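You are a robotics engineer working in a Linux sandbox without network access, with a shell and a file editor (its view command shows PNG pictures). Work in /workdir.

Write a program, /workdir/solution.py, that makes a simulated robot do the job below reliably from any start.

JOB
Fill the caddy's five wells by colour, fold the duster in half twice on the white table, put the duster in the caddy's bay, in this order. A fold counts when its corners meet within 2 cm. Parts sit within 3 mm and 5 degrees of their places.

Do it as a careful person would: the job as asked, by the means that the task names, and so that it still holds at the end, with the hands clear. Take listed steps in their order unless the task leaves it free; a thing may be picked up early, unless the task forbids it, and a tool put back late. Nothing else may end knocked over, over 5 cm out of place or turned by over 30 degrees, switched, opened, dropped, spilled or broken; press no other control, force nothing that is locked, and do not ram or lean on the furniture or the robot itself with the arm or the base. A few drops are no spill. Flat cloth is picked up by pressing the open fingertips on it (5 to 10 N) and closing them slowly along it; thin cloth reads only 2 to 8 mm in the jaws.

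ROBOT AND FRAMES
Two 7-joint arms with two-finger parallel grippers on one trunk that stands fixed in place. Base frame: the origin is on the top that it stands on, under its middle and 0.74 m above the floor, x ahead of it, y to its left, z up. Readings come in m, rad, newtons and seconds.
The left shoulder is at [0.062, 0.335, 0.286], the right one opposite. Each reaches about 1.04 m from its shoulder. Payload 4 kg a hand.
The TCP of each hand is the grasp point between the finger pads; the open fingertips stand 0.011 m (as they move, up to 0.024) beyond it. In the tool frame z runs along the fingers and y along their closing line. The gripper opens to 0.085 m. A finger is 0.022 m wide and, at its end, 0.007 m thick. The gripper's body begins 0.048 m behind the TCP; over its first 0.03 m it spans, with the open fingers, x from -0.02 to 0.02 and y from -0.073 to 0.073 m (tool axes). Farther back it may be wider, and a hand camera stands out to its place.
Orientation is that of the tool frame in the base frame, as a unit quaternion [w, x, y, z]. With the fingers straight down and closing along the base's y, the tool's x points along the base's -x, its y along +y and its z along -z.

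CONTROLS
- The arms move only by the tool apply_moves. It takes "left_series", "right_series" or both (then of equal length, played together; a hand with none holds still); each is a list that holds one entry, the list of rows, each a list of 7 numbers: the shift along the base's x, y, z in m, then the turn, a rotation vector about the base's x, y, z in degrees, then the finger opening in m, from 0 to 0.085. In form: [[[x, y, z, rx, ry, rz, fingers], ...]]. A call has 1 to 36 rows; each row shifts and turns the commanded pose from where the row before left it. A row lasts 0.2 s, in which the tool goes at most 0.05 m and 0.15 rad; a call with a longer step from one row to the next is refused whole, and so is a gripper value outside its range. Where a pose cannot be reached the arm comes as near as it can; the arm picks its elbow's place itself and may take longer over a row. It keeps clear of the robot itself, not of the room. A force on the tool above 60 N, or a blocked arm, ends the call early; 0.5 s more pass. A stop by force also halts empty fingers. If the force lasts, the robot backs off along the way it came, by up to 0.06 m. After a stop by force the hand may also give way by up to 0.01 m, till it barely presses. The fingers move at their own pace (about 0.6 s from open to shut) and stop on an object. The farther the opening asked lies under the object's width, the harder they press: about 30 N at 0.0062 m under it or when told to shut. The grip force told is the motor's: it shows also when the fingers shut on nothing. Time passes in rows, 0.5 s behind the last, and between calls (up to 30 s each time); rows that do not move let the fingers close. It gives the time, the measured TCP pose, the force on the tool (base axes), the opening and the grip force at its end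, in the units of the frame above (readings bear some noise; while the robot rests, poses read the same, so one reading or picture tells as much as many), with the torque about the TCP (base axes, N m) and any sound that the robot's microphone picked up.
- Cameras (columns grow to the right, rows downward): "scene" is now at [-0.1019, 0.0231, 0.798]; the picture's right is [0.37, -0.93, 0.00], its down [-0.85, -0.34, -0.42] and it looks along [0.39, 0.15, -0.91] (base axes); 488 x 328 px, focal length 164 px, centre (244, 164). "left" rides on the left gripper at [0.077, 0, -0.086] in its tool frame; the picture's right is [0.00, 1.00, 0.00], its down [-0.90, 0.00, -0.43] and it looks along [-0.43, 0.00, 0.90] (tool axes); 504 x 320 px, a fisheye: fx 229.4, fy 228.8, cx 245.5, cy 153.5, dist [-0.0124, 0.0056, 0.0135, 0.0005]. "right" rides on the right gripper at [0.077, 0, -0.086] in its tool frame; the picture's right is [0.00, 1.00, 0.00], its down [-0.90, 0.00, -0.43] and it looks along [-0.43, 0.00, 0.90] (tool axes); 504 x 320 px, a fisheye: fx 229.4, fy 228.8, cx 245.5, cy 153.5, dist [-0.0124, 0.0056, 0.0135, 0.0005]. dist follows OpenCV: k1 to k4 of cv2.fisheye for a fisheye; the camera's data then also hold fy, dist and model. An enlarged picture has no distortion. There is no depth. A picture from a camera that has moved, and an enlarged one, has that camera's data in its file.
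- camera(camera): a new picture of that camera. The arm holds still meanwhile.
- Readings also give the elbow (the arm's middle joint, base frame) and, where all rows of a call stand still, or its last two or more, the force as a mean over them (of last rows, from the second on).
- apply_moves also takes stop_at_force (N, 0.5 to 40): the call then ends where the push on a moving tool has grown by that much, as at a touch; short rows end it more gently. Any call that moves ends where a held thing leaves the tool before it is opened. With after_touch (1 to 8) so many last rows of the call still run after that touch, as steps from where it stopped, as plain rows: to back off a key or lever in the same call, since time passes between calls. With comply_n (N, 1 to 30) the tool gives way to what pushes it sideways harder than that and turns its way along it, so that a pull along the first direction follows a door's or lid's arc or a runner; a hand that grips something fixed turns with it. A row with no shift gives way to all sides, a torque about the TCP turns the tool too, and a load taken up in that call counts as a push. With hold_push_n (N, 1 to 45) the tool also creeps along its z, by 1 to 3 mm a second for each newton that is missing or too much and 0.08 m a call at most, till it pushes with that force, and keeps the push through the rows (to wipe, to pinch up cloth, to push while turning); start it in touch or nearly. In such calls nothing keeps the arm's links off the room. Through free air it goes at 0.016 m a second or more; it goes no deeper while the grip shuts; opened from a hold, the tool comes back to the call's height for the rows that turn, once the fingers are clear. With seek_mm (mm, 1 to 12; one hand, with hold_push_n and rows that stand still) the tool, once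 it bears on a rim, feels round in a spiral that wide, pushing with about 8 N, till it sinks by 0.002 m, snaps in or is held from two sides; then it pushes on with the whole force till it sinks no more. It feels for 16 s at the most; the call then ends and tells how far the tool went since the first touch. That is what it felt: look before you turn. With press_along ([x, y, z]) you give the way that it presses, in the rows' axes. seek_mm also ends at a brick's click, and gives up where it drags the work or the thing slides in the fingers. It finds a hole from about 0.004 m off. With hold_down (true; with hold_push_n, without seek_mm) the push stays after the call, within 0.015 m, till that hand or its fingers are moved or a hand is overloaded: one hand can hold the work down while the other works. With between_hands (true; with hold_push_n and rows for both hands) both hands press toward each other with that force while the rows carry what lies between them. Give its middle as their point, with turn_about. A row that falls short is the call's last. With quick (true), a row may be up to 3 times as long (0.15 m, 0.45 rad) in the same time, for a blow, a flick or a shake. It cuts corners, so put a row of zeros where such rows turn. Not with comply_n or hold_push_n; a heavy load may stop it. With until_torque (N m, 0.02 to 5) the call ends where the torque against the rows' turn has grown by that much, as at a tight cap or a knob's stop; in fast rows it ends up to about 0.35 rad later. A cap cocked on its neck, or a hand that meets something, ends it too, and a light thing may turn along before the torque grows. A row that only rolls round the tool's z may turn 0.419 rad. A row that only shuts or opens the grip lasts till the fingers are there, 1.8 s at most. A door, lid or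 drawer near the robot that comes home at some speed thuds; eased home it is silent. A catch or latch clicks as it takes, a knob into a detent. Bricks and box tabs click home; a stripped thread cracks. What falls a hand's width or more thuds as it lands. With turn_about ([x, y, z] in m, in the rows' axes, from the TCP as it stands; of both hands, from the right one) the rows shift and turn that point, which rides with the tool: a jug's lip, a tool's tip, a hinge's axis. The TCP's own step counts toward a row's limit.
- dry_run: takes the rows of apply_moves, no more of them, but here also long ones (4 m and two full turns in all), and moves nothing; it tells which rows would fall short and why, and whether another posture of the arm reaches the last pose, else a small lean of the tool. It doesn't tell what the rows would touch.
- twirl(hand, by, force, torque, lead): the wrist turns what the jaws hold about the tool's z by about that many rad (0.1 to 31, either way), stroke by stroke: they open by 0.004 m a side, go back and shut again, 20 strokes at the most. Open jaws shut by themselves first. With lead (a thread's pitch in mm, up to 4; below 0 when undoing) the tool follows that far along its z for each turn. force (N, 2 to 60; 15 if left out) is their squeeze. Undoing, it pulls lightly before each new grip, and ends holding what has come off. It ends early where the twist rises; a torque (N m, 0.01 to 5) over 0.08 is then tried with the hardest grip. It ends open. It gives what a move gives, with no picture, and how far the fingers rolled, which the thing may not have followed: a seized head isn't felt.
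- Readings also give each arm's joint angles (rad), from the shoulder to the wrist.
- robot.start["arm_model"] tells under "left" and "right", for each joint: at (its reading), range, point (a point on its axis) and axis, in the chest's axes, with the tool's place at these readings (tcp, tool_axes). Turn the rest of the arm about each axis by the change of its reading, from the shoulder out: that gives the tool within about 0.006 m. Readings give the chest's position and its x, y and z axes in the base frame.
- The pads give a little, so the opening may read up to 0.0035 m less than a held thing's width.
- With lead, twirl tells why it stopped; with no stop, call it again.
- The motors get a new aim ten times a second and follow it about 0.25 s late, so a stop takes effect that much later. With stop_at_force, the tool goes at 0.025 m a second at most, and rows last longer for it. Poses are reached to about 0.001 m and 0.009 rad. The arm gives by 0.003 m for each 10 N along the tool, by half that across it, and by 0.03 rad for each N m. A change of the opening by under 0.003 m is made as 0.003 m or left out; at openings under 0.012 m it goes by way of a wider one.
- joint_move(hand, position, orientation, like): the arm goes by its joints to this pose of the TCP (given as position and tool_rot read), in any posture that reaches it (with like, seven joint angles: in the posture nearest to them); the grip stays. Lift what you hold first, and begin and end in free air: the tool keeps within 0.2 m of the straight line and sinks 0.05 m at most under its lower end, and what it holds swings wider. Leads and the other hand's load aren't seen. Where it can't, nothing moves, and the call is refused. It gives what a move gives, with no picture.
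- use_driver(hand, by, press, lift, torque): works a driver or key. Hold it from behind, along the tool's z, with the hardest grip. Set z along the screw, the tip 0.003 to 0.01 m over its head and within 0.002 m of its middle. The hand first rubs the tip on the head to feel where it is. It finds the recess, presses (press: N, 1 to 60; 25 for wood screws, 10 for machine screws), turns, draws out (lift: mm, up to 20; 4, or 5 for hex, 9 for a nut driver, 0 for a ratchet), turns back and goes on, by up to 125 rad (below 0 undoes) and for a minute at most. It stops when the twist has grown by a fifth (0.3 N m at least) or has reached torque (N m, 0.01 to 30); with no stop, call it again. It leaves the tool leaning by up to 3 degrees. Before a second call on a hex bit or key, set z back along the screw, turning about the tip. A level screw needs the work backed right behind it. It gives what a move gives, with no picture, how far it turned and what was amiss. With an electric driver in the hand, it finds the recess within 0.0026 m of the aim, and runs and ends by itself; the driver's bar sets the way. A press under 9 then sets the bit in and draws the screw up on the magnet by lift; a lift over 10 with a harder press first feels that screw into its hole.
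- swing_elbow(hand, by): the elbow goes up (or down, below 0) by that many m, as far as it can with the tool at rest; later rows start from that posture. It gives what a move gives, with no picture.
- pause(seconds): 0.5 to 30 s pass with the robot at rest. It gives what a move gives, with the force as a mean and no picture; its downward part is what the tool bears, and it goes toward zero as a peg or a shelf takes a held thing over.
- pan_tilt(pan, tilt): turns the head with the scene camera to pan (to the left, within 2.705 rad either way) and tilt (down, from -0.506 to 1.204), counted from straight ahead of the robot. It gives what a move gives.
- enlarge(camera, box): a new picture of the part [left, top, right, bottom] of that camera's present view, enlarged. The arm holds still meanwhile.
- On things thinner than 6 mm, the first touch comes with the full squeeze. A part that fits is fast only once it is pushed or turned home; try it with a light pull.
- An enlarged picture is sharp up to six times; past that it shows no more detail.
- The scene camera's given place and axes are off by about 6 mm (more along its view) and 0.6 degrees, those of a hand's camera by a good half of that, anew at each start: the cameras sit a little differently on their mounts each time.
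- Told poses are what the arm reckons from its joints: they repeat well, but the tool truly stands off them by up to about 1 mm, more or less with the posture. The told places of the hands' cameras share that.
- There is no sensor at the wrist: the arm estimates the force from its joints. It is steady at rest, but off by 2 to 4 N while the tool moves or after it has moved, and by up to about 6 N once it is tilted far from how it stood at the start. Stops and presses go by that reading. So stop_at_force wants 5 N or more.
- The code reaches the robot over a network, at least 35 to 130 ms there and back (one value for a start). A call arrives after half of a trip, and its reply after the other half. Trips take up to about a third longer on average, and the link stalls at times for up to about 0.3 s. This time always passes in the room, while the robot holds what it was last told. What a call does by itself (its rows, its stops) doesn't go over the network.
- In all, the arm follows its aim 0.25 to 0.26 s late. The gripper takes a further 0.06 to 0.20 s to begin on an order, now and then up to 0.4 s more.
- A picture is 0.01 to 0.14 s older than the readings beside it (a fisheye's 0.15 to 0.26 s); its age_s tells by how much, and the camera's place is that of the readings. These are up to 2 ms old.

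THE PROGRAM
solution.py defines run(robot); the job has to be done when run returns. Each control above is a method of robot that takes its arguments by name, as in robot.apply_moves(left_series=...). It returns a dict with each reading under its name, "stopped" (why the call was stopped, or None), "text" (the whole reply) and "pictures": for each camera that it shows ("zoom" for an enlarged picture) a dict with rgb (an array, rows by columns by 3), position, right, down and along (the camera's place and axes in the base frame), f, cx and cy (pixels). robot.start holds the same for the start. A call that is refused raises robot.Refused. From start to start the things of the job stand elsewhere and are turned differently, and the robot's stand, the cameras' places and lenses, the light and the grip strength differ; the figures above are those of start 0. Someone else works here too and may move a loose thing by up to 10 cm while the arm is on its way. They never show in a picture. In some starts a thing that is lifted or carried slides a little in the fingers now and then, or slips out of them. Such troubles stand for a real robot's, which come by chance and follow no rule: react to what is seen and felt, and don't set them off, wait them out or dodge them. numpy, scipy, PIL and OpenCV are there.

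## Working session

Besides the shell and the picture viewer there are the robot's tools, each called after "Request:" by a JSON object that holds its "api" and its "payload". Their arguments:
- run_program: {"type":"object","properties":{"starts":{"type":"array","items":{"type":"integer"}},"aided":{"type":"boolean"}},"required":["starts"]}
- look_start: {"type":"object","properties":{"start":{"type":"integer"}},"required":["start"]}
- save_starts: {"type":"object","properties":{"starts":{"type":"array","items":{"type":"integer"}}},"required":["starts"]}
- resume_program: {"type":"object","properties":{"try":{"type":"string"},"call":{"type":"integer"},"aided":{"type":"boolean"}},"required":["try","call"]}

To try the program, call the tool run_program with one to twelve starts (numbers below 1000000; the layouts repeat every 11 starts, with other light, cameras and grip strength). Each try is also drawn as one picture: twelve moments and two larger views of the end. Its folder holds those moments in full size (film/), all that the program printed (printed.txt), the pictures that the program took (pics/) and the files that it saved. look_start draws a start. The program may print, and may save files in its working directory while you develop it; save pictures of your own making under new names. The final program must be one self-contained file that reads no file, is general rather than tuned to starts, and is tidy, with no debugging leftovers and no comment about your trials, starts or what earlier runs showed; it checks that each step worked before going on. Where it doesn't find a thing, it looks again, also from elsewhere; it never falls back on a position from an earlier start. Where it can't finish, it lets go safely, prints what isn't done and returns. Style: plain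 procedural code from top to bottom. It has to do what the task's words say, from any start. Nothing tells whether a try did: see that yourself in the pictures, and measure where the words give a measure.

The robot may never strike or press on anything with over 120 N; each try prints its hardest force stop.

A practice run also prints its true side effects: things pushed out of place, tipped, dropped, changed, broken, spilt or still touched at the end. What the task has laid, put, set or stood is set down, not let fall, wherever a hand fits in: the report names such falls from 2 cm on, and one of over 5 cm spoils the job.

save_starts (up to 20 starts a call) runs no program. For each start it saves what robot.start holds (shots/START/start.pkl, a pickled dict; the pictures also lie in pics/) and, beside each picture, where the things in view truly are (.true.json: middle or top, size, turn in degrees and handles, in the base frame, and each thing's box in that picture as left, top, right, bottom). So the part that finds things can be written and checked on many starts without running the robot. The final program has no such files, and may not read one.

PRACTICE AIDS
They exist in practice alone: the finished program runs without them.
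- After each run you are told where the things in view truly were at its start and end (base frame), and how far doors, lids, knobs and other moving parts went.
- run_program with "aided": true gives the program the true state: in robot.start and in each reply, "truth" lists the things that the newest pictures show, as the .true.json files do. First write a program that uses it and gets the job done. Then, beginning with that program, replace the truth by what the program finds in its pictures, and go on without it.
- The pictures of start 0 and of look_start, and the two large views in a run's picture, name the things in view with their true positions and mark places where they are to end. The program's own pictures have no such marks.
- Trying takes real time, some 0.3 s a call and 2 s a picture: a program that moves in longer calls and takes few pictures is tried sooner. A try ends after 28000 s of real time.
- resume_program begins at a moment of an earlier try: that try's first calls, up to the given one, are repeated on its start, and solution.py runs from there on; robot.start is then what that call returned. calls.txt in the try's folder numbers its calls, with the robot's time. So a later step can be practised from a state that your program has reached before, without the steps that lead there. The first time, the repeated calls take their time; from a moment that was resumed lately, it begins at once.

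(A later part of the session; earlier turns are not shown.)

```bash
cd /workdir && cat src/i_fold.py src/z_run.py dev/hook.py dev/resume.py dev/c1.py; cat /tmp/p.py
```

```text
# ---------------------------------------------------------------- spreading and folding the duster

def corner_pinch(corner):
    """The pinch that takes a corner: along its diagonal, as far in as it lies smooth."""
    inset = np.clip(corner["depth"] - 0.012, 0.032, 0.042)
    return corner["tip"] + inset * corner["inward"], heading(corner["inward"]), 0.04


def ranked_corners(seen):
    corners = [corner for corner in find_corners(seen) if corner["clear"] > 0.8 and corner["depth"] > 0.021]
    trace("corners", [(corner["tip"], corner["clear"], corner["bare"], corner["depth"]) for corner in corners])
    return sorted(corners, key=lambda corner: -corner["clear"] - 0.15 * corner["bare"] - 4 * min(corner["depth"], 0.05))


def rim_spots(seen):
    """Places all round the duster's outline that can stand in for corners, the farthest out first."""
    outline, middle = outline_of(seen), seen["places"][seen["patch"]].mean(0)
    spots = []
    for tip in sorted(outline, key=lambda tip: -np.linalg.norm(tip - middle)):
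        if all(np.linalg.norm(tip - spot["tip"]) > 0.06 for spot in spots):
            near = seen["places"][seen["patch"] & (np.linalg.norm(seen["places"] - tip, axis=2) < 0.04)]
            spots.append({"tip": tip, "inward": unit(near.mean(0) - tip), "depth": 0.0})
    return spots


def neighbours(a, b):
    """Whether two corners lie as the ends of one outstretched edge do."""
    edge = b["tip"] - a["tip"]
    turns = np.array([wrap(heading(a["inward"]) - heading(edge)), -wrap(heading(b["inward"]) - heading(-edge))])
    return 0.26 < np.linalg.norm(edge) < 0.325 and np.abs(turns - 45 * np.sign(turns[0])).max() < 30


def stretch():
    """Draws the hands apart until the cloth between them is just taut."""
    left, right = (S["aim"][hand] for hand in HANDS)
    apart, spare = unit((left - right)[:2]), (0.3 - np.linalg.norm((left - right)[:2])) / 2
    stop = {"left": changed(left, apart * spare), "right": changed(right, -apart * spare)}
    if spare > 0 and passable(together(S["aim"], [stop]), obstacles(duster=False)):
        move_together(stop, step=0.0025, stop_at_force=5)
        move_together({"left": changed(S["aim"]["left"], -apart * 0.006), "right": changed(S["aim"]["right"], apart * 0.006)})
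    trace("stretched", np.linalg.norm((left - right)[:2]), np.linalg.norm((S["aim"]["left"] - S["aim"]["right"])[:2]))


def lay_by_corners(seen, a, b):
    """Takes two neighbouring corners, lets the duster hang from them and draws it out flat; tells if it tried."""
    lead = heading(b["tip"] - a["tip"]) - 90 * np.sign(left_of(b["tip"] - a["tip"]) @ (a["inward"] + b["inward"]))
    plan = plan_lay(pinch_choices(corner_pinch(a), corner_pinch(b)), [lead], SHEET, lambda grips: [0, 180])
    if plan and pinch(plan["grips"], seen) and follow(plan):
        press_and_slide(HANDS, [0.0] * 2 + list(np.linspace(0.004, 0.04, 8)), 4)
        let_go(*HANDS)
    return plan is not None


def take_second_corner(hand, spots, seen):
    """With one corner in the hand, takes one of the spots with the other and lays the duster by both."""
    held = S["aim"][hand]
    for spot in spots:
        choices = [{hand: held, other(hand): pose} for pose in pinch_poses(other(hand), *corner_pinch(spot))]
        across = heading(spot["tip"] - held[:2]) + 90
        plan = plan_lay([grips for grips in choices if gap_between(grips).min() > 0.01], [across, across + 180], SHEET, lambda grips: [0])
        if plan:
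            if pinch({other(hand): plan["grips"][other(hand)]}, seen) and move_together(*plan["stops"][:2], step=0.025):
                stretch()
                plan = plan_lay([dict(S["aim"])], [heading(plan["way"])], SHEET, lambda grips: [heading(plan["way"])]) or plan
                if holding(*HANDS) and follow(plan):
                    let_go(*HANDS, opening=0.035)
            return True
    return False


def draw_out(seen, corner):
    """Lifts the duster by one corner and draws it out long, till a neighbouring corner shows; tells if it tried."""
    plan = plan_lay(pinch_choices(corner_pinch(corner)), [heading(-corner["inward"])], KITE, kite_headings)
    if plan is None or not pinch(plan["grips"], seen):
        return plan is not None
    hand, = plan["grips"]
    for turns in ((180, 135, -135), (90, -90), ()):
        if plan is None or not follow(plan):
            break
        seen, held = see_duster(0.006), S["aim"][hand]
        spots = ranked_corners(seen) + ([] if turns else rim_spots(seen))
        spots = [spot for spot in spots if 0.17 < np.linalg.norm(spot["tip"] - held[:2]) < 0.3]
        if take_second_corner(hand, spots, seen) or not turns:
            break
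        plan = plan_lay([{hand: held}], heading(plan["way"]) + np.array(turns), KITE, kite_headings)
    return True


def spread_duster():
    """Works on the duster until it lies flat; gives the last look at it and its corners."""
    for attempt in range(12):
        put_down()
        seen = see_duster()
        flat = flat_square(seen)
        if flat is not None:
            return seen, flat
        corners = ranked_corners(seen)
        pairs = [pair for pair in itertools.combinations(corners, 2) if neighbours(*pair)]
        if not any(lay_by_corners(seen, *pair) for pair in pairs):
            spots = corners + rim_spots(seen)
            any(draw_out(seen, spot) for spot in spots[attempt // 3:] + spots[:attempt // 3])
    raise Stuck("the duster could not be spread out")


def first_fold(seen, corners):
    """Lifts the flat duster by the middles of two facing edges and lays it doubled; gives the way it went."""
    middles = (corners + np.roll(corners, -1, axis=0)) / 2
    for k in sorted((0, 1), key=lambda k: abs((middles[k + 2] - middles[k])[0])):
        crease = unit(middles[k + 2] - middles[k])
        across = heading(crease) + 90
        choices = pinch_choices((middles[k] + 0.016 * crease, across, 0.04), (middles[k + 2] - 0.016 * crease, across, 0.04))
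        plan = plan_lay(choices, [across, across + 180], STRIP, lambda grips: [0, 180])
        if plan:
            if pinch(plan["grips"], seen) and follow(plan):
                let_go(*HANDS)
                return plan["way"]
            return None
    raise Stuck("the arms can't make the first fold")


def ridge_grips(hand, corners):
    """Poses for the second fold: hand pinches the folded edge and lifts it, the other takes the ridge's open end and levels it."""
    middle = (corners[0] + corners[1]) / 2
    out = unit(middle - (corners[2] + corners[3]) / 2)
    pinching = wound(hand, make_pose(middle - 0.0055 * out, 0.027, heading(out), 10, opening=0.045))
    lifted = changed(pinching, z=0.097, opening=0.0)
    taking = wound(other(hand), make_pose(pinching[:2] - 0.133 * out, 0.039, heading(-out), 26, opening=0.055))
    level = make_pose(pinching[:2] - 0.133 * out, 0.077, taking[3], 7, opening=0.0)
    return pinching, lifted, taking, level


def second_fold(seen, corners):
    """Raises a ridge across the doubled duster, takes both its ends and lays it fourfold; gives the way it went."""
    things, choices = obstacles(duster=False), []
    for hand in HANDS:
        pinching, lifted, taking, level = ridge_grips(hand, corners)
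        if passable({hand: np.array([pinching, lifted, lifted]), other(hand): np.array([changed(level, z=0.15), taking, level])}, things):
            choices.append({hand: lifted, other(hand): level})
    along = heading(corners[1] - corners[0])
    plan = plan_lay(choices, [along, along + 180], PACK, lambda grips: [90 if S["near"] == "left" else -90])
    if plan is None:
        return None
    hand = next(iter(plan["grips"]))
    pinching, lifted, taking, level = ridge_grips(hand, corners)
    if not (pinch({hand: pinching}, seen) and move(hand, lifted, step=0.01)
            and travel(other(hand), changed(taking, -0.08 * axes_of(taking)[:, 2]), things=things)
            and move(other(hand), taking, step=0.015)):
        return None
    play({other(hand): np.array([changed(taking, opening=opening) for opening in np.linspace(taking[6], 0, 4)])})
    rest()
    trace("ridge", width(hand), width(other(hand)))
    if holding(*HANDS) and move(other(hand), level, step=0.012) and follow(plan):
        let_go(*HANDS)
        return plan["way"]
    return None


def plan_into_bay(hand, pose, lead):
    """Stops by which the hand, holding the folded duster's back in pose, draws it into the bay, or None."""
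    middle, axes = bay_frame()
    long_run = ((-0.22, 0.2, 0), (-0.13, 0.15, 0.3), (-0.06, 0.09, 0.8), (0.02, 0.05, 1), (0.075, 0.04, 1))
    short_run = ((-0.1, 0.215, 0), (-0.085, 0.18, 0), (-0.04, 0.145, 0.3), (0.01, 0.09, 0.8), (0.045, 0.05, 1), (0.08, 0.04, 1))
    things = obstacles(duster=False)
    ways = sorted([*axes, *-axes], key=lambda way: -way @ middle)
    for profile, tilt, flip, way in itertools.product((long_run, short_run), (35, 20, 0), (0, 180), ways):
        if profile is long_run and way @ axes[1] > 0.5:
            continue
        turn = wrap(heading(way) - lead + flip)
        stops = [carried({hand: pose}, at(middle + way * along, z), turn + extra, way, tilt * share, 45 if z > 0.08 else 0)
                 for along, z, share in profile for extra in [wound(hand, changed(make_pose(middle, 0, pose[3] + turn)))[3] - pose[3] - turn]]
        if None not in stops and passable(together(stops[0], stops[1:]), things):
            trace("bay plan", len(profile), tilt, flip, way, stops[0][hand])
            return stops
    return None


def put_in_bay(seen, corners):
    """Takes the folded duster by its back and draws it into the bay; tells whether it got there."""
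    hand = S["near"]
    middle = (corners[0] + corners[1]) / 2
    out = -left_of(unit(corners[1] - corners[0]))
    for pose in sorted(pinch_poses(hand, middle - 0.008 * out, heading(out), 0.045), key=lambda pose: abs(pose[3] - bearing(hand, pose))):
        stops = plan_into_bay(hand, pose, heading(out))
        if stops:
            break
    else:
        raise Stuck("the arm can't bring the duster into the bay")
    if not (pinch({hand: pose}, seen) and move(hand, changed(S["aim"][hand], (*(-0.04 * out), 0.18)), step=0.015)):
        return False
    rest()
    trace("pack", width(hand))
    if not (travel(hand, stops[0][hand], load=0.17, least=0.2, step=0.025, things=obstacles(duster=False))
            and move_together(*stops[1:], step=0.018)):
        return False
    let_go(hand)
    return True


def fold_duster():
    S["heap"] = np.zeros((0, 4))
    way = first_fold(*spread_duster())
    put_down()
    if way is not None:
        seen = see_duster(0.005)
        corners = folded_corners(seen, way)
        trace("strip", sides_of(corners), share_open(seen))
        way = second_fold(seen, corners)
        put_down()
    if way is not None:
        seen = see_duster(0.008)
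        corners = folded_corners(seen, way)
        trace("pack", sides_of(corners), share_open(seen))
        if put_in_bay(seen, corners):
            view(S["near"], at(bay_frame()[0], 0), 0.33, 10, (0, 30, -30, 60, -60))
            look(S["near"], around(bay_frame()[0], 0.15))
        put_down()


# ---------------------------------------------------------------- the job

def begin(robot):
    start = robot.start
    S.clear()
    S.update(robot=robot, now=start, aim={}, shoulder={}, lens={}, white={}, wells={}, loose={}, filled=set(),
             mount={camera: np.zeros(6) for camera in HANDS + ("scene",)},
             tall=np.zeros((0, 4)), heap=np.zeros((0, 4)))
    S["ruled out"] = []
    for hand in HANDS:
        joints = np.array(start["arm_model"][hand]["point"]) + start["chest position"]
        S["shoulder"][hand] = at(joints[0], joints[1, 2])
        S["aim"][hand] = make_pose((0, 0), 0, 0)
        resync(hand)
        S["lens"][hand] = prepare(start["pictures"][hand], hand)
        S["lens"][hand].update(tcp=np.array(start[hand + "_position"]), tool=measured_axes(hand))
    S["white"].clear()


def run(robot):
    begin(robot)
    try:
        for hand in HANDS:
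            now = S["aim"][hand]
            move(hand, changed(now, z=0.39))
            park(hand)
        S["now"] = robot.pan_tilt(pan=0.0, tilt=1.2)
        S["lens"]["scene"] = look("scene")
        table = look("scene", [[x, y, 0] for x in (-0.2, 0.8) for y in (-0.75, 0.75)])
        survey_table(table)
        locate_caddy()
        trace("wells", S["wells"])
        calibrate_on_wells()
        trace("wells", S["wells"], S["mount"][S["near"]])
        survey(PARTS)
        calibrate_on_parts()
        survey_table(table)
        fill_wells()
        park(S["near"])
        dump("wells")
        fold_duster()
    except Stuck as trouble:
        print("Not done:", trouble)


# ---- practice only
import time as _time
_LOG = open("log.txt", "w")
_T = {"t": 0, "n": 0, "truth": {}, "t0": _time.time()}
np.set_printoptions(precision=4, suppress=True, linewidth=200)
def trace(*a):
    print("[%d %.0fs]" % (_T["n"], _T["t"]), *[round(float(x), 4) if isinstance(x, (float, np.floating)) else x for x in a], file=_LOG, flush=True)
class _Robot:
    def __init__(self, robot):
        self._r = robot; self.start = robot.start; self.Refused = robot.Refused
        self._see(robot.start)
    def _see(self, r):
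        _T["t"] = r.get("time_s", _T["t"])
        for t in r.get("truth", []) or []:
            old = _T["truth"].get(t["name"])
            _T["truth"][t["name"]] = t
    def __getattr__(self, name):
        def call(**kw):
            try:
                r = getattr(self._r, name)(**kw)
            except self._r.Refused as e:
                trace("REFUSED", name, str(e)[:300]); raise
            _T["n"] += 1
            self._see(r)
            if name == "dry_run":
                if "fall short" in r["text"]: trace("DRY", r["text"][:200])
            elif r.get("stopped") and "stop_at_force" not in kw: trace("STOP", name, r["stopped"][:150])
            elif name == "apply_moves":
                extra = [l for l in r["text"].split("\n") if "short" in l or "sound" in l or "heard" in l]
                if extra: trace("NOTE", extra)
            if name in ("camera", "enlarge") and "truth" in r:
                import json
                with open("truth.jsonl", "a") as f: f.write(json.dumps({"n": _T["n"], "t": _T["t"], "pos": [float(x) for x in list(r["pictures"].values())[0]["position"]], "truth": r["truth"]}) + "\n")
            return r
        return call
def dump(name):
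    import pickle
    def slim(p): return {k: v for k, v in p.items() if k not in ("hsv", "balanced") and k not in HUES}
    d = {k: v for k, v in S.items() if k not in ("robot", "landmarks", "head saw")}
    d["lens"] = {k: slim(v) for k, v in S["lens"].items()}
    d["calls"] = _T["n"]
    pickle.dump(d, open(name + ".pkl", "wb"))
def _note(tag, pic):
    import pickle
    _T["k"] = _T.get("k", 0) + 1
    cv2.imwrite("s%02d_%s.png" % (_T["k"], tag), pic["rgb"][:, :, ::-1])
    t = _T["truth"].get("duster", {})
    c = np.array(t.get("own_corners", np.zeros((4, 3)))); d = np.linalg.norm(c[:, None] - c, axis=2)
    trace("TRUE", _T["k"], tag, (c * 1000).round().astype(int).tolist(), t.get("lies_open"), "dist", np.sort(d[np.triu_indices(4, 1)] * 1000).round().astype(int).tolist())
    pickle.dump((tag, {k: v for k, v in pic.items() if k not in ("hsv", "balanced") and k not in HUES}, t, S["white"].get(pic["camera"])), open("s%02d.pk" % _T["k"], "wb"))
_map_duster = map_duster
def map_duster(pic, spots, z):
    _note("seen", pic); dump("at%d" % _T["n"]); return _map_duster(pic, spots, z)
_run = run
def run(robot):
    try:
        _run(_Robot(robot))
    finally:
        dump("end")
        trace("END wall", _time.time() - _T["t0"], "cpu", _time.process_time())

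# ---- practice only: go on from a saved state
def restore(robot):
    import glob, pickle
    for f in ["/workdir/runs/" + r for r in open("/workdir/dev/states.txt").read().split()]:
        try: d = pickle.load(open(f, "rb"))
        except Exception: continue
        n = d.get("now")
        if n and abs(n["time_s"] - robot.start["time_s"]) < 4 and all(np.allclose(n[h + "_position"], robot.start[h + "_position"], atol=0.002) for h in HANDS):
            S.clear(); S.update(d); S["robot"] = robot; S["now"] = robot.start
            _T["n"] = d["calls"]; trace("restored", f)
            return
    raise RuntimeError("no state at %s" % robot.start["time_s"])
def run(robot):
    restore(robot)
    try:
        experiment()
    except Stuck as trouble:
        print("Not done:", trouble)
def true_corners():
    return np.array(_T["truth"]["duster"]["own_corners"])
def shot(tag, camera="scene", points=None):
    if points is None and camera == "scene": points = [[x, y, 0] for x in (0.03, 0.5) for y in (-0.33, 0.33)]
    pic = look(camera, points)
    _T["k"] = _T.get("k", 0) + 1
    cv2.imwrite("s%02d_%s.png" % (_T["k"], tag), pic["rgb"][:, :, ::-1])
    t = _T["truth"].get("duster", {})
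    trace("shot", _T["k"], tag, t.get("own_corners"), t.get("lies_open"), t.get("top_z"))
    import pickle
    pickle.dump((tag, {k: v for k, v in pic.items() if k not in ("hsv", "balanced")}, t, S["white"].get(camera)), open("s%02d.pk" % _T["k"], "wb"))
    return pic
def adopt(robot, f):
    import pickle
    d = pickle.load(open("/workdir/runs/" + f + "/end.pkl", "rb"))
    S.clear(); S.update(d); S["robot"] = robot; S["now"] = robot.start
    rest()
    for h in HANDS:
        S["aim"][h] = make_pose((0, 0), 0, 0, opening=S["now"][h + "_width"] if S["now"][h + "_width"] > 0.012 and S["now"][h + "_grip_force"] < 5 else 0.0); resync(h)
def run(robot):
    names = open("/workdir/dev/states.txt").read().split()
    if names[0] == "adopt": adopt(robot, names[1])
    else: restore(robot)
    try:
        experiment()
    except Stuck as trouble:
        print("Not done:", trouble)
def experiment():
    fold_duster()
exec(open('/workdir/dev/lib.py').read())
import time
np.set_printoptions(precision=3,suppress=True,linewidth=200)
def trace(*a): print('  ',*a)
def sq(c,a,l,w): 
    e=toward(a);n=left_of(e); return np.array([c+e*l/2-n*w/2,c+e*l/2+n*w/2,c-e*l/2+n*w/2,c-e*l/2-n*w/2])
for run,edge in (('010_start4',0.485),('010_start7',None),('010_start10',None),('010_start2',None),('010_start8',None)):
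    S.update(pickle.load(open('/workdir/runs/%s/end.pkl'%run,'rb'))); S['heap']=np.zeros((0,4))
    print(run,S['edge'],S['leaflet'],bay_frame()[0]); t0=time.time()
    s=1 if S['near']=='left' else -1
    c={'tip':np.array([0.13,0.08*s]),'inward':toward(60*s),'depth':0.045}
    p=plan_lay(pinch_choices(corner_pinch(c)), [heading(-c["inward"])], KITE, kite_headings)
    mid=np.array([min(0.31,S['edge']-0.165),0 if s>0 else 0.1]); q=sq(mid,0,SIDE,SIDE)
    for i,j,lead in ((0,1,0),(2,3,180)):
        a,b=({'tip':q[k],'inward':unit(mid-q[k]),'depth':0.08} for k in (i,j))
        p=plan_lay(pinch_choices(corner_pinch(a), corner_pinch(b)), [lead], SHEET, lambda grips: [0, 180])
    p=plan_lay(pinch_choices((mid+[0,0.14],0,0.04),(mid-[0,0.14],0,0.04)),[0,180],STRIP,lambda g:[0,180])
    end=np.mean([x[:2] for x in p['stops'][-1].values()],0); q=sq(end-0.07*p['way'],heading(p['way']),0.155,SIDE)
    ch=[]
    for hand in HANDS:
        pinching, lifted, taking, level = ridge_grips(hand, q)
        if passable({hand: np.array([pinching, lifted, lifted]), other(hand): np.array([changed(level, z=0.15), taking, level])}, obstacles(duster=False)): ch.append({hand: lifted, other(hand): level})
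    along=heading(q[1]-q[0]); p=plan_lay(ch,[along,along+180],PACK,lambda g:[90*s])
    if p:
        end=np.mean([x[:2] for x in p['stops'][-1].values()],0)
        for pose in pinch_poses(S['near'],end,heading(p['way']),0.045): plan_into_bay(S['near'],pose,heading(p['way']))
    print(time.time()-t0)
```

```bash
cd /workdir && cat src/c_see.py src/d_table.py; cat dev/lib.py
```

```text
# ---------------------------------------------------------------- cameras and colours

HUES = {"purple": 262, "yellow": 49, "green": 130, "red": 0, "blue": 220, "orange": 25}
HUE_SPREAD = {"purple": 22, "yellow": 12, "green": 35, "red": 12, "blue": 18, "orange": 14}


def camera_pose(pic):
    """Place and axes (rows: right, down, along) of a picture's camera, with its mount's correction."""
    axes = np.array([pic["right"], pic["down"], pic["along"]], float)
    fix = S["mount"][pic["camera"]]
    return pic["position"] + fix[:3] @ axes, Rotation.from_rotvec(fix[3:]).as_matrix() @ axes


def bend(pic, theta):
    k = pic["dist"]
    t2 = theta * theta
    return theta * (1 + t2 * (k[0] + t2 * (k[1] + t2 * (k[2] + t2 * k[3]))))


def project(pic, points):
    """Pixels (column, row) of points given in the base frame."""
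    place, axes = pic["pose"]
    c = (np.asarray(points, float) - place) @ axes.T
    if pic.get("model") == "fisheye":
        r = np.hypot(c[..., 0], c[..., 1]) + 1e-12
        scale = bend(pic, np.minimum(np.arctan2(r, c[..., 2]), 1.5)) / r
    else:
        scale = 1 / np.maximum(c[..., 2], 1e-6)
    return c[..., :2] * scale[..., None] * [pic["f"], pic.get("fy", pic["f"])] + pic["middle"]


def rays(pic, pixels):
    """Unit directions in the base frame of the lines of sight through pixels."""
    m = (np.asarray(pixels, float) - pic["middle"]) / [pic["f"], pic.get("fy", pic["f"])]
    r = np.linalg.norm(m, axis=-1) + 1e-12
    theta = np.arctan(r)
    if pic.get("model") == "fisheye":
        theta = r.copy()
        for _ in range(6):
            theta = theta * r / bend(pic, theta)
    d = np.concatenate([m * (np.sin(theta) / r)[..., None], np.cos(theta)[..., None]], axis=-1)
    return d @ pic["pose"][1]


def on_level(pic, pixels, z):
    """Where the lines of sight through pixels meet the level z."""
    d, place = rays(pic, pixels), pic["pose"][0]
    return place + d * ((z - place[2]) / np.minimum(d[..., 2], -1e-3))[..., None]


def sample(image, pixels, outside=0.0):
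    return ndimage.map_coordinates(image, [pixels[..., 1], pixels[..., 0]], order=1, cval=outside)


def prepare(pic, camera):
    """Adds to a picture its corrected pose and its white-balanced hue, saturation and value."""
    pic = dict(pic, camera=camera, middle=np.array([pic["cx"], pic["cy"]]) - 0.5)
    pic["pose"] = camera_pose(pic)
    rgb = cv2.GaussianBlur(pic["rgb"].astype(np.float32), (0, 0), 0.6) + 1
    top = rgb.max(2)
    pale = 1 - rgb.min(2) / top < 0.25
    if camera not in S["white"] and pale.sum() > 500:
        white = np.median(rgb[pale & (top >= np.percentile(top[pale], 60))], axis=0)
        S["white"][camera] = white / white.mean()
    pic["balanced"] = (rgb / S["white"].get(camera, 1.0) / 255).astype(np.float32)
    pic["hsv"] = cv2.cvtColor(pic["balanced"], cv2.COLOR_RGB2HSV)
    return pic


def colour_map(pic, colour):
    """How much each pixel is of the colour, from 0 to 1."""
    if colour not in pic:
        h, s, v = np.moveaxis(pic["hsv"], 2, 0)
        near = np.clip(2.5 * (1.2 - np.abs(wrap(h - HUES[colour])) / HUE_SPREAD[colour]), 0, 1)
        pale = {"orange": 0.42, "yellow": 0.3, "green": 0.1}.get(colour, 0.17)
        dark = 0.14 if colour == "yellow" else 0.06
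        pic[colour] = near * np.clip((s - pale) / 0.17, 0, 1) * np.clip((v - dark) / 0.06, 0, 1)
    return pic[colour]


def look(camera, points=None):
    """A new picture; with points, an enlarged one of the part of the view that holds them."""
    if points is None:
        return prepare(S["robot"].camera(camera=camera)["pictures"][camera], camera)
    lens = S["lens"][camera]
    place, axes = camera_pose(lens)
    if camera != "scene":
        turn = measured_axes(camera) @ lens["tool"].T
        place, axes = S["now"][camera + "_position"] + turn @ (place - lens["tcp"]), axes @ turn.T
    pixels = project(dict(lens, pose=(place, axes)), np.reshape(points, (-1, 3)))
    size = np.array(lens["rgb"].shape[1::-1])
    low, high = np.clip(pixels.min(0), 0, size - 40), np.clip(pixels.max(0), 40, size)
    middle, half = (low + high) / 2, np.maximum(high - low, 40) / 2
    box = np.concatenate([np.maximum(middle - half, 0), np.minimum(middle + half, size)])
    reply = S["robot"].enlarge(camera=camera, box=[int(round(edge)) for edge in box])
    return prepare(reply["pictures"]["zoom"], camera)


def around(xy, reach, low=0.0, high=0.0):
    """Points on the rims of an upright cylinder."""
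    ring = np.asarray(xy)[:2] + reach * toward(np.arange(0, 360, 15)).T
    return np.array([at(p, z) for z in (low, high) for p in ring])


def from_above(pic, image, places, z=0.0, outside=0.0):
    """What image shows at places (an array of x, y) on the level z."""
    points = np.concatenate([places, np.full(places.shape[:-1] + (1,), z)], axis=-1)
    return sample(image, project(pic, points), outside)


def square(middle, reach, cell):
    steps = np.arange(-reach, reach + cell / 2, cell)
    return np.dstack(np.meshgrid(middle[0] + steps, middle[1] + steps, indexing="ij"))


def climb(score, start, steps):
    """The parameters near start at which score is highest."""
    start, steps = np.asarray(start, float), np.asarray(steps, float)
    simplex = np.vstack([np.zeros(len(start)), np.eye(len(start))])
    best = optimize.minimize(lambda u: -score(start + u * steps), simplex[0], method="Nelder-Mead",
                             options={"initial_simplex": simplex, "xatol": 0.02, "fatol": 1e-3})
    return start + best.x * steps, -best.fun


def calibrate(camera, sightings):
    """Corrects a camera's mount from sightings (picture, pixel, key, z, place or None)."""
    keys = sorted({key for _, _, key, _, place in sightings if place is None})
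    first = [next(on_level(p, pixel, z)[:2] for p, pixel, k, z, _ in sightings if k == key) for key in keys]
    prior = np.array([0.006] * 3 + [0.01] * 3) * (1.0 if camera == "scene" else 0.6)

    def misses(u):
        S["mount"][camera] = u[:6]
        out = [u[:6] / prior]
        for pic, pixel, key, z, place in sightings:
            pic["pose"] = camera_pose(pic)
            place = u[6:].reshape(-1, 2)[keys.index(key)] if place is None else place
            out.append((on_level(pic, pixel, z)[:2] - place) / 0.0007)
        return np.concatenate(out)

    start = np.concatenate([S["mount"][camera]] + first)
    best = optimize.least_squares(misses, start, loss="soft_l1" if keys else "cauchy", f_scale=3.0, x_scale=0.001).x
    misses(best)
    return dict(zip(keys, best[6:].reshape(-1, 2)))


def view(hand, target, distance, slant, turns):
    """Brings the hand's camera to look at target, slant off the vertical, from the first turn that fits."""
    outward = heading(np.asarray(target[:2]) - S["shoulder"][hand][:2])
    for turn in turns:
        pose = make_pose((0, 0), 0, outward + turn, slant - 18.0)
        eye = target + distance * at(toward(pose[3]) * np.sin(np.radians(slant)), np.cos(np.radians(slant)))
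        pose[:3] = eye - axes_of(pose) @ [0.077, 0, -0.086]
        pose = wound(hand, pose)
        if fits(hand, pose, obstacles(), gap=0.02):
            park(other(hand))
            if travel(hand, pose):
                rest()
                return True
    return False


# ---------------------------------------------------------------- the table and what stands on it

LEAFLET = (0.42, 0.134, 0.265)  # the length of its sloping face, how far back the top edge is, and how high


def obstacles(but=None, duster=True):
    """What the tools have to keep clear of, as rows (x, y, radius, height)."""
    rows = [S["tall"], S["heap"]] if duster else [S["tall"]]
    if S["wells"]:
        rows.append(bay_walls())
    for part in PARTS:
        colour = part["colour"]
        if colour in S["wells"]:
            top = WELL_FLOOR + part["height"] if colour in S["filled"] else WELL_TOP
            rows.append([[*S["wells"][colour], part["radius"] + 0.005, top]])
        if colour in S["loose"] and colour != but:
            foot, axis = S["loose"][colour]
            top = part["height"] if axis[2] > 0.7 else 2 * part["radius"]
            rows.append([[*(foot + axis * part["height"] * t)[:2], part["radius"], top] for t in (0, 0.5, 1)])
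    return np.vstack(rows)


def note_heap(pic):
    """Notes where the duster lies, as a thing to keep clear of."""
    cells = MAP[::2, ::2]
    seen = from_above(pic, colour_map(pic, "orange"), cells, 0.025) > 0.5
    places = cells[seen & (cells[..., 0] > -0.1) & (cells[..., 0] < 0.55) & (np.abs(cells[..., 1]) < 0.45)]
    S["heap"] = np.column_stack([places, np.full(len(places), 0.012), np.full(len(places), 0.075)])


def on_leaflet(stands, spots):
    """Points of the leaflet's face for its stands (x, y, heading); spots are (across, up), 0 to 1 on the face."""
    stands = np.atleast_2d(stands)
    front = toward(stands[:, 2]).T[:, None]
    across, up = spots[:, :1] - 0.5, spots[:, 1:]
    flat = stands[:, None, :2] + front * LEAFLET[1] * (0.5 - up) + front[..., ::-1] * [-1, 1] * LEAFLET[0] * across
    return np.concatenate([flat, np.broadcast_to(LEAFLET[2] * up, flat.shape[:2] + (1,))], axis=2)


def find_leaflet(pic, value):
    """Where the leaflet stands (x, y, the heading of its face), by its print and then by its outline."""
    paper = ndimage.grey_closing(value, 9)
    plain = ndimage.minimum_filter(pic["hsv"][..., 1], 9) < 0.13
    printed = (paper - value > 0.1 * paper) & (paper > 0.78) & plain & (ndimage.maximum_filter(colour_map(pic, "orange"), 7) < 0.3)
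    dense = np.clip(ndimage.uniform_filter(printed.astype(float), 11) / 0.15, 0, 1)
    inside = np.array(list(itertools.product(np.linspace(0.06, 0.94, 7), np.linspace(0.1, 0.9, 4))))
    rim = np.array([spot for t in np.linspace(0.04, 0.96, 16) for spot in ((t, 0), (t, 1), (0, t), (1, t))])
    outward = ((rim == 1) * 1.0 - (rim == 0)) / [LEAFLET[0], LEAFLET[2]]

    def shown(image, stands, spots):
        return sample(image, project(pic, on_leaflet(stands, spots)))

    def edges(stand):
        steps = [shown(value, stand, rim + outward * d) for d in (-0.004, 0.004)]
        return np.sqrt(np.minimum(np.abs(steps[0] - steps[1]), 0.25)).mean()

    stands = np.array([(x, y, turn + 180 * (x > 0.2)) for x in np.arange(-0.25, 0.56, 0.02)
                       for y in np.arange(-0.7, 0.71, 0.03) for turn in range(-56, 57, 8)])
    scores = shown(dense, stands, inside).mean(1) - shown(dense, stands, (rim + 0.04 * outward)[::5]).mean(1)
    rough = stands[np.argmax(scores)]
    near = rough + list(itertools.product(np.arange(-0.03, 0.031, 0.006), np.arange(-0.04, 0.041, 0.008), range(-8, 9, 2)))
    stand, clear = climb(edges, max(near, key=edges), [0.003, 0.004, 1])
    trace("leaflet", rough, scores.max(), stand, clear)
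    return stand if scores.max() > 0.35 else None


def survey_table(pic):
    """Finds the table's far edge, a wall behind it if there is one, and the standing leaflet."""
    pic["pose"] = camera_pose(pic)
    note_heap(pic)
    places = np.dstack(np.meshgrid(np.arange(0.1, 0.85, 0.0025), np.arange(-0.25, 0.25, 0.0025), indexing="ij"))
    x = places[..., 0]
    saturation, value = (from_above(pic, pic["hsv"][..., k], places) for k in (1, 2))
    white = np.median(value[(x < 0.35) & (saturation < 0.15)])
    duster = (from_above(pic, colour_map(pic, "orange"), places) > 0.3) & (x < 0.4)
    top = ((saturation < 0.15) & (value > 0.7 * white) | duster).mean(1)
    S["edge"] = x[np.argmax((top < 0.4) & (x[:, 0] > 0.3)), 0] - 0.005

    board = ndimage.grey_closing(value, 9)
    wall = (board - value > 0.13 * board)[(x > S["edge"] + 0.1) & (value > 0)].mean() > 0.03
    rows = [[S["edge"] + 0.015, y, 0.015, 1.0] for y in np.arange(-0.9, 0.9, 0.02)] if wall else []
    S["wall"], S["leaflet"] = wall, find_leaflet(pic, pic["hsv"][..., 2] / white)
    if S["leaflet"] is not None:
        spots = np.array(list(itertools.product(np.linspace(0, 1, 22), np.linspace(-0.04, 1, 14))))
        spots = np.vstack([spots, [(t, up) for t in np.linspace(0, 1, 22) for up in (1.2, 1.4)]])
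        rows += [[x, y, 0.006, min(z + 0.02, 0.275)] for x, y, z in on_leaflet(S["leaflet"], spots)[0]]
    S["tall"] = np.reshape(rows, (-1, 4))
    trace("table", S["edge"], wall)


def drop_risk(poses, load):
    """What a slip on this way would cost: falls from high up, near an edge or onto other things."""
    xy = poses[:, :2]
    things = obstacles()
    things = things[things[:, 3] < 0.5]
    beside = (np.linalg.norm(xy[:, None] - things[:, :2], axis=2) - things[:, 2]).min(1)
    brink = 0 if S["wall"] else np.clip((xy[:, 0] - S["edge"] + 0.14) / 0.1, 0, 2) ** 2
    fall = poses[:, 2] - load
    return np.sum(fall * 25 + np.clip(1 - beside / 0.06, 0, 1) * 3 + brink * (2 + fall * 60))


import json,glob,pickle,os,sys
for f in sorted(glob.glob('/workdir/src/*.py')): exec(compile(open(f).read(),f,'exec'))
def reset():
    S['mount']={c:np.zeros(6) for c in ('left','right','scene')}; S['white']={}
reset()
def load(png,camera=None):
    j=json.load(open(png[:-4]+'.json')); j['rgb']=cv2.imread(png)[:,:,::-1].copy()
    camera=camera or ('scene' if j['position'][2]>0.75 else 'left')
    return prepare(j,camera)
def save(name,im):
    if im.dtype!=np.uint8: im=(np.clip(im,0,1)*255).astype(np.uint8)
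    cv2.imwrite('/workdir/pics/'+name+'.png',im[:,:,::-1] if im.ndim==3 else im)
def grid(ims,cols):
    H=max(i.shape[0] for i in ims);W=max(i.shape[1] for i in ims)
    cols=min(cols,len(ims));rows=(len(ims)+cols-1)//cols
    m=np.zeros((rows*H,cols*W,3),np.uint8)
    for k,i in enumerate(ims):
        if i.dtype!=np.uint8: i=(np.clip(i,0,1)*255).astype(np.uint8)
        if i.ndim==2: i=np.dstack([i]*3)
        r,c=divmod(k,cols);m[r*H:r*H+i.shape[0],c*W:c*W+i.shape[1]]=i
    return m
def trace(*a): pass
def loadpk(f):
    tag,pic,t,white=pickle.load(open(f,'rb'))
    S['white'][pic['camera']]=white; pose=pic['pose']
    p=prepare({k:v for k,v in pic.items() if k not in HUES},pic['camera']); p['pose']=pose; return p,t
```

```bash
cd /workdir && cat src/e_find.py
```

```text
# ---------------------------------------------------------------- finding the parts and their wells

# A part's shape is a stack of sections (top, lower radius, upper radius, paint), in mm. A label
# covers only one side of its section. grip is the height at which the part is taken.
PLAIN, LABEL, PAINTED = 0, 1, 2
PARTS = (
    dict(name="glue stick", colour="purple", radius=0.0125, height=0.092, grip=0.054,
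         shape=((33, 12.2, 12.2, PAINTED), (54, 12.2, 12.2, LABEL), (62, 12.2, 12.2, PAINTED), (92, 12.5, 12.5, PLAIN))),
    dict(name="oil bottle", colour="yellow", radius=0.014, height=0.088, grip=0.047,
         shape=((25, 13.8, 13.8, PAINTED), (47, 13.8, 13.8, LABEL), (54, 14, 14, PAINTED), (59, 14, 10, PAINTED),
                (69, 7, 7, PLAIN), (88, 2.7, 2.7, PLAIN))),
    dict(name="nozzle tube", colour="green", radius=0.011, height=0.062, grip=0.049,
         shape=((27, 10.4, 10.4, PAINTED), (44, 10.4, 10.4, LABEL), (47, 10.4, 10.4, PAINTED), (61.5, 11, 11, PAINTED))),
    dict(name="paste bottle", colour="red", radius=0.012, height=0.070, grip=0.047,
         shape=((25, 12, 12, PAINTED), (47, 12, 12, LABEL), (53, 12, 12, PAINTED), (56, 12, 10, PAINTED), (70, 9, 9, PLAIN))),
    dict(name="grease pot", colour="blue", radius=0.0185, height=0.050, grip=0.046,
         shape=((15, 17.8, 17.8, PAINTED), (31, 17.8, 17.8, LABEL), (49.5, 18.5, 18.5, PAINTED))),
)
WELL_TOP, WELL_FLOOR = 0.022, 0.004
BAY = np.array([0.206, 0.2])
CIRCLE = toward(np.arange(0, 360, 10)).T


def rim_likeness(pic, part, places):
    """For a square of places, how much the picture looks like the rim of the part's well round each."""
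    bright = colour_map(pic, part["colour"]) * pic["hsv"][..., 2]
    bright = bright / (np.percentile(bright[bright > 0.03], 90) if (bright > 0.03).any() else 1.0)
    cell = places[1, 0, 0] - places[0, 0, 0]
    size = int(0.028 / cell)
    distance = np.hypot(*np.mgrid[-size:size + 1, -size:size + 1]) * cell
    rings = [np.exp(-((distance - part["radius"] - 0.003 - off) / max(cell, 0.0008)) ** 2) for off in (0, -0.0032, 0.0032)]
    kernel = sum(weight * ring / ring.sum() for ring, weight in zip(rings, (1, -0.5, -0.5)))
    return cv2.filter2D(from_above(pic, bright, places, WELL_TOP), -1, kernel)


def find_well(pic, part, middle, reach):
    """Middle of the rim of the part's well near middle, and how clearly it shows."""
    for half, cell in ((reach, 0.001 if reach < 0.2 else 0.002), (0.003, 0.00025)):
        places = square(middle, half + 0.028, cell)
        near = np.abs(places - middle).max(2) <= half
        likeness = np.where(near, rim_likeness(pic, part, places), -1)
        middle = places.reshape(-1, 2)[np.argmax(likeness)]
    return middle, likeness.max()


def refind_wells(pic):
    """Finds the row of wells again, shifted and turned as a whole; tells whether it showed."""
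    middle = np.mean(list(S["wells"].values()), axis=0)
    places = square(middle, 0.24, 0.002)
    maps = {part["colour"]: np.clip(rim_likeness(pic, part, places), 0, 0.4) for part in PARTS}
    best = (0.0, None)
    for turn in np.arange(-30, 30.1, 1.0):
        turning = np.array([toward(turn), toward(turn + 90)])
        arms = {colour: (xy - middle) @ turning for colour, xy in S["wells"].items()}
        total = sum(ndimage.shift(maps[colour], -arm / 0.002, order=1) for colour, arm in arms.items())
        if total.max() > best[0]:
            best = total.max(), {colour: places.reshape(-1, 2)[np.argmax(total)] + arm for colour, arm in arms.items()}
    trace("refind", best)
    if best[0] > 0.5:
        S["wells"] = best[1]
    return best[0] > 0.5


def find_row(pic, middle, reach):
    """The five wells, if the picture shows them in a row."""
    found = {part["colour"]: find_well(pic, part, middle, reach) for part in PARTS}
    places = np.array([xy for xy, _ in found.values()])
    spread = np.linalg.svd(places - places.mean(0), compute_uv=False)
    if min(score for _, score in found.values()) > 0.12 and spread[0] < 0.2 and spread[1] < 0.012:
        return {colour: xy for colour, (xy, _) in found.items()}
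    return None


def locate_caddy():
    """Finds the wells and picks the arm that works at them."""
    for places in ([None], [(0.15, 0.55), (0.35, 0.55), (0.0, 0.62), (0.25, 0.7)]):
        for place, hand in itertools.product(places, HANDS):
            s = np.array([1, 1 if hand == "left" else -1])
            if place is None or view(hand, at(place * s, 0), 0.48, 5, (0, 40, -40)):
                wells = find_row(look(hand), np.array([0.17, 0.55]) * s, 0.32)
                if wells:
                    S["near"], S["wells"] = hand, wells
                    return
    raise Stuck("the caddy's wells were not found")


def calibrate_on_wells():
    """Looks at the wells from three sides, which gives their places and the hand camera's mount."""
    hand = S["near"]
    middle = at(np.mean(list(S["wells"].values()), axis=0), WELL_TOP)
    sightings = []
    for distance, slant, turns in ((0.3, 10, (-75, -55, -35)), (0.3, 10, (75, 55, 35)), (0.24, 40, (10, 30, -10))):
        if any(view(hand, middle, distance + farther, slant, turns) for farther in (0.0, 0.08, 0.16)):
            pic = look(hand, [around(xy, 0.035, 0, WELL_TOP) for xy in S["wells"].values()])
            for part in PARTS:
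                xy, score = find_well(pic, part, S["wells"][part["colour"]], 0.13)
                if score > 0.25:
                    sightings.append((pic, project(pic, at(xy, WELL_TOP)), part["colour"], WELL_TOP, None))
    S["wells"].update(calibrate(hand, sightings))


def outlines(pic, part, foot, axis):
    """The part's sections as the picture would show them, (outline, paint), the farthest first."""
    across = unit(np.cross(axis, [1, 0, 0] if abs(axis[0]) < 0.8 else [0, 1, 0]))
    rim = CIRCLE @ [across, np.cross(axis, across)]
    shape = np.array(part["shape"], float)
    tops = shape[:, 0] / 1000
    levels = np.column_stack([np.append(0.0005, tops[:-1]), tops])
    points = foot + levels[..., None, None] * axis + shape[:, 1:3, None, None] / 1000 * rim
    pixels = np.clip(project(pic, points), -2000, 2000).reshape(len(shape), -1, 2).astype(np.float32)
    eye = (pic["pose"][0] - foot) @ axis
    order = np.argsort(-np.abs(np.clip(eye, levels[:, 0], levels[:, 1]) - eye))
    return [(cv2.convexHull(pixels[k])[:, 0], int(shape[k, 3])) for k in order]


def overlap(pic, part, foot, axis):
    """How well the part, at foot and along axis, matches its colour in the picture (0 to 1)."""
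    sections = outlines(pic, part, foot, axis)
    pixels = np.vstack([outline for outline, paint in sections if paint != PLAIN])
    margin = 3 + 0.12 * np.ptp(pixels, axis=0).max()
    low = np.clip(pixels.min(0) - margin, 0, None).astype(int)
    high = np.minimum(pixels.max(0) + margin, pic["rgb"].shape[1::-1]).astype(int)
    if (high - low).min() < 3:
        return 0.0
    fine = 6 if (high - low).max() < 50 else 3 if (high - low).max() < 150 else 1
    model = np.zeros((*((high - low)[::-1] * fine), 3), np.uint8)
    for outline, paint in sections:
        corners = np.round(((outline - low + 0.5) * fine - 0.5) * 16).astype(np.int32)
        cv2.fillConvexPoly(model, corners, (255 * (paint == PAINTED), 255 * (paint == LABEL), 0), 8, 4)
    model = cv2.resize(model, tuple(int(n) for n in high - low), interpolation=cv2.INTER_AREA) / np.float32(255)
    seen = colour_map(pic, part["colour"])[low[1]:high[1], low[0]:high[0]]
    painted, allowed = model[..., 0], model[..., 0] + model[..., 1]
    wrong = np.maximum(painted - seen, 0).sum() + np.maximum(seen - allowed, 0).sum()
    right = np.minimum(painted, seen).sum()
    return right / (right + wrong + 1.0)


def middle_of(part):
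    """Height of the middle of the part's coloured body."""
    return max(top for top, _, _, paint in part["shape"] if paint == PAINTED) / 2000


def placed(part, middle, turn=0.0, tilt=0.0):
    """Foot and axis of the part with its body's middle at middle, tilted toward the heading turn."""
    axis = at(toward(turn) * np.sin(np.radians(tilt)), np.cos(np.radians(tilt)))
    return np.asarray(middle) - axis * middle_of(part), axis


def upright(axis):
    return axis[2] > 0.97


def bay_frame():
    """The bay's middle and its axes: along the row of wells, and away from it to the right."""
    first, last = S["wells"]["purple"], S["wells"]["blue"]
    along = unit(last - first)
    axes = np.array([along, [along[1], -along[0]]])
    return first + [0.088, 0.138] @ axes, axes


def bay_walls():
    middle, axes = bay_frame()
    steps = np.linspace(-1, 1, 27)
    spots = np.array([spot for t in steps for spot in ((t, -1), (t, 1), (-1, t), (1, t))]) * (BAY / 2 + 0.0025)
    return [[*xy, 0.003, WELL_TOP] for xy in middle + spots @ axes]


def ground(xy):
    """Height of what a part stands on at xy: the table or the floor of the caddy's bay."""
    middle, axes = bay_frame()
    return WELL_FLOOR if np.all(np.abs(axes @ (xy[:2] - middle)) < BAY / 2) else 0.0


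def fit_lying(pics, part, middle):
    """The best match of the part lying flat at middle's height: (x, y, z, heading of its top) and the score."""
    def match(u):
        return np.mean([overlap(pic, part, *placed(part, at(u, middle[2]), u[2], 90)) for pic in pics])

    turn = max(range(0, 180, 15), key=lambda a: match([*middle[:2], a]))
    u, score = max((climb(match, [*middle[:2], a], [0.005, 0.005, 8]) for a in (turn, turn + 180)), key=lambda fit: fit[1])
    return [*u[:2], middle[2], u[2]], score


def find_part(pic, part, middle, reach):
    """The best match of the part, standing or lying, near middle: (score, foot, axis)."""
    colour = part["colour"]
    seen = ndimage.binary_closing(colour_map(pic, colour) > 0.5, iterations=2)
    _, _, stats, centres = cv2.connectedComponentsWithStats(seen.astype(np.uint8))
    best = (0.0, None, None)
    for index in 1 + np.argsort(-stats[1:, cv2.CC_STAT_AREA])[:12]:
        xy = on_level(pic, centres[index], middle_of(part))[:2]
        full = max(cv2.contourArea(outline) for outline, _ in outlines(pic, part, at(xy, 0), UP))
        ruled_out = any(np.linalg.norm(xy - place) < 0.022 for place in [S["wells"][colour]] + S["ruled out"])
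        if ruled_out or np.linalg.norm(xy - middle[:2]) > reach or not 0.15 < stats[index, cv2.CC_STAT_AREA] / (full + 1) < 5:
            continue
        level = ground(xy)
        xy, score = climb(lambda u: overlap(pic, part, at(u, level), UP), xy, [0.004, 0.004])
        best = max(best, (score, at(xy, level), UP), key=lambda match: match[0])
        if score < 0.8:
            u, score = fit_lying([pic], part, on_level(pic, centres[index], level + part["radius"]))
            best = max(best, (score - 0.08, *placed(part, u[:3], u[3], 90)), key=lambda match: match[0])
    return best


def note_parts(pic, middle, reach, but=None):
    """Notes the loose parts that the picture shows."""
    for part in PARTS:
        if part["colour"] not in S["filled"] and part["colour"] != but:
            score, foot, axis = find_part(pic, part, middle, reach)
            trace("survey", pic["camera"], part["colour"], score, foot, axis)
            if score > (0.6 if part["colour"] in S["loose"] else 0.42):
                S["loose"][part["colour"]] = foot, axis


def survey(wanted):
    """Looks where the loose parts and the duster are, from more places until the wanted ones are found."""
    def found():
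        return all(part["colour"] in S["loose"] or part["colour"] in S["filled"] for part in wanted)

    middle = np.array([0.22, 0.0])
    for aside in (False, True):
        if aside:
            park(*HANDS)
        pic = look("scene", [[x, y, 0] for x in (-0.04, 0.52) for y in (-0.36, 0.36)])
        note_heap(pic)
        note_parts(pic, middle, 0.4)
        if found():
            return
    places = [(0.13, 0.0), bay_frame()[0], (0.3, 0.25), (0.3, -0.25), (0.4, 0.0), (0.0, 0.15), (0.0, -0.15)]
    for hand in (S["near"], other(S["near"])):
        for place in places:
            if view(hand, at(place, 0), 0.33, 25, (0, 40, -40, 80, -80, 120, -120)):
                note_parts(look(hand), np.array(place), 0.3)
                if found():
                    break
        park(hand)
        if found():
            return


def study_fallen(part):
    """Measures from two sides how a part lies that is not upright; tells whether that went well."""
    colour = part["colour"]
    foot, axis = S["loose"][colour]
    middle = foot + axis * middle_of(part)
    hand, pics, sights = S["near"], [], []
    for turns in ((-50, -80, -20, -110), (50, 80, 20, 110), (0, 130, -130)):
        if len(pics) < 2 and any(view(hand, middle, distance, 30, turns) for distance in (0.2, 0.3)):
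            score, foot, axis = find_part(look(hand), part, middle, 0.15)
            if score > 0.25:
                middle = foot + axis * middle_of(part)
                pics.append(look(hand, around(middle, 0.06, 0, 0.06)))
                sights.append((pics[-1]["pose"][0], unit(middle - pics[-1]["pose"][0])))
    if len(pics) < 2:
        return False
    planes = [np.eye(3) - np.outer(way, way) for _, way in sights]
    crossing = np.linalg.solve(sum(planes), sum(plane @ eye for plane, (eye, _) in zip(planes, sights)))

    def match(u):
        return np.mean([overlap(pic, part, *placed(part, u[:3], u[3], u[4])) for pic in pics])

    flat, score = fit_lying(pics, part, at(middle, ground(middle) + part["radius"]))
    matches = [([*flat, 90], score + 0.03)]
    if score < 0.88:
        for tilt in (5, 35, 65, 90):
            turn = max(range(0, 360, 20), key=lambda a: match([*crossing, a, tilt]))
            for start in ([*crossing, turn, tilt], [*crossing, turn + 180, 180 - max(tilt, 70)]):
                matches.append(climb(match, start, [0.005, 0.005, 0.005, 8, 8]))
    u, score = max(matches, key=lambda fit: fit[1])
    trace("fallen", colour, matches[0], u, score)
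    S["loose"][colour] = placed(part, u[:3], u[3], u[4])
    return score > 0.55


def calibrate_on_parts():
    """Corrects the other two cameras by the standing parts, as the near hand's camera measures them."""
    middle = at(np.mean([foot for foot, _ in S["loose"].values()], axis=0), 0)
    places = {}
    for camera in (S["near"], "scene", other(S["near"])):
        if camera == "scene":
            park(*HANDS)
        elif not any(view(camera, middle, distance, 15, (0, 30, -30, 60, -60)) for distance in (0.38, 0.3, 0.45)):
            continue
        sightings = []
        for part in PARTS:
            colour = part["colour"]
            if colour in S["loose"] and (camera == S["near"] or colour in places):
                foot = S["loose"][colour][0]
                pic = look(camera, around(foot, 0.06, 0, 0.07))
                score, foot, axis = find_part(pic, part, foot, 0.04)
                trace("landmark", camera, colour, score, foot)
                if score > 0.7 and upright(axis) and camera == S["near"]:
                    places[colour], S["loose"][colour] = foot[:2], (foot, axis)
                elif score > 0.7 and upright(axis):
                    sightings.append((pic, project(pic, foot + UP * middle_of(part)), colour, middle_of(part), places[colour]))
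        if sightings:
            calibrate(camera, sightings)
            trace("mount", camera, S["mount"][camera])
```

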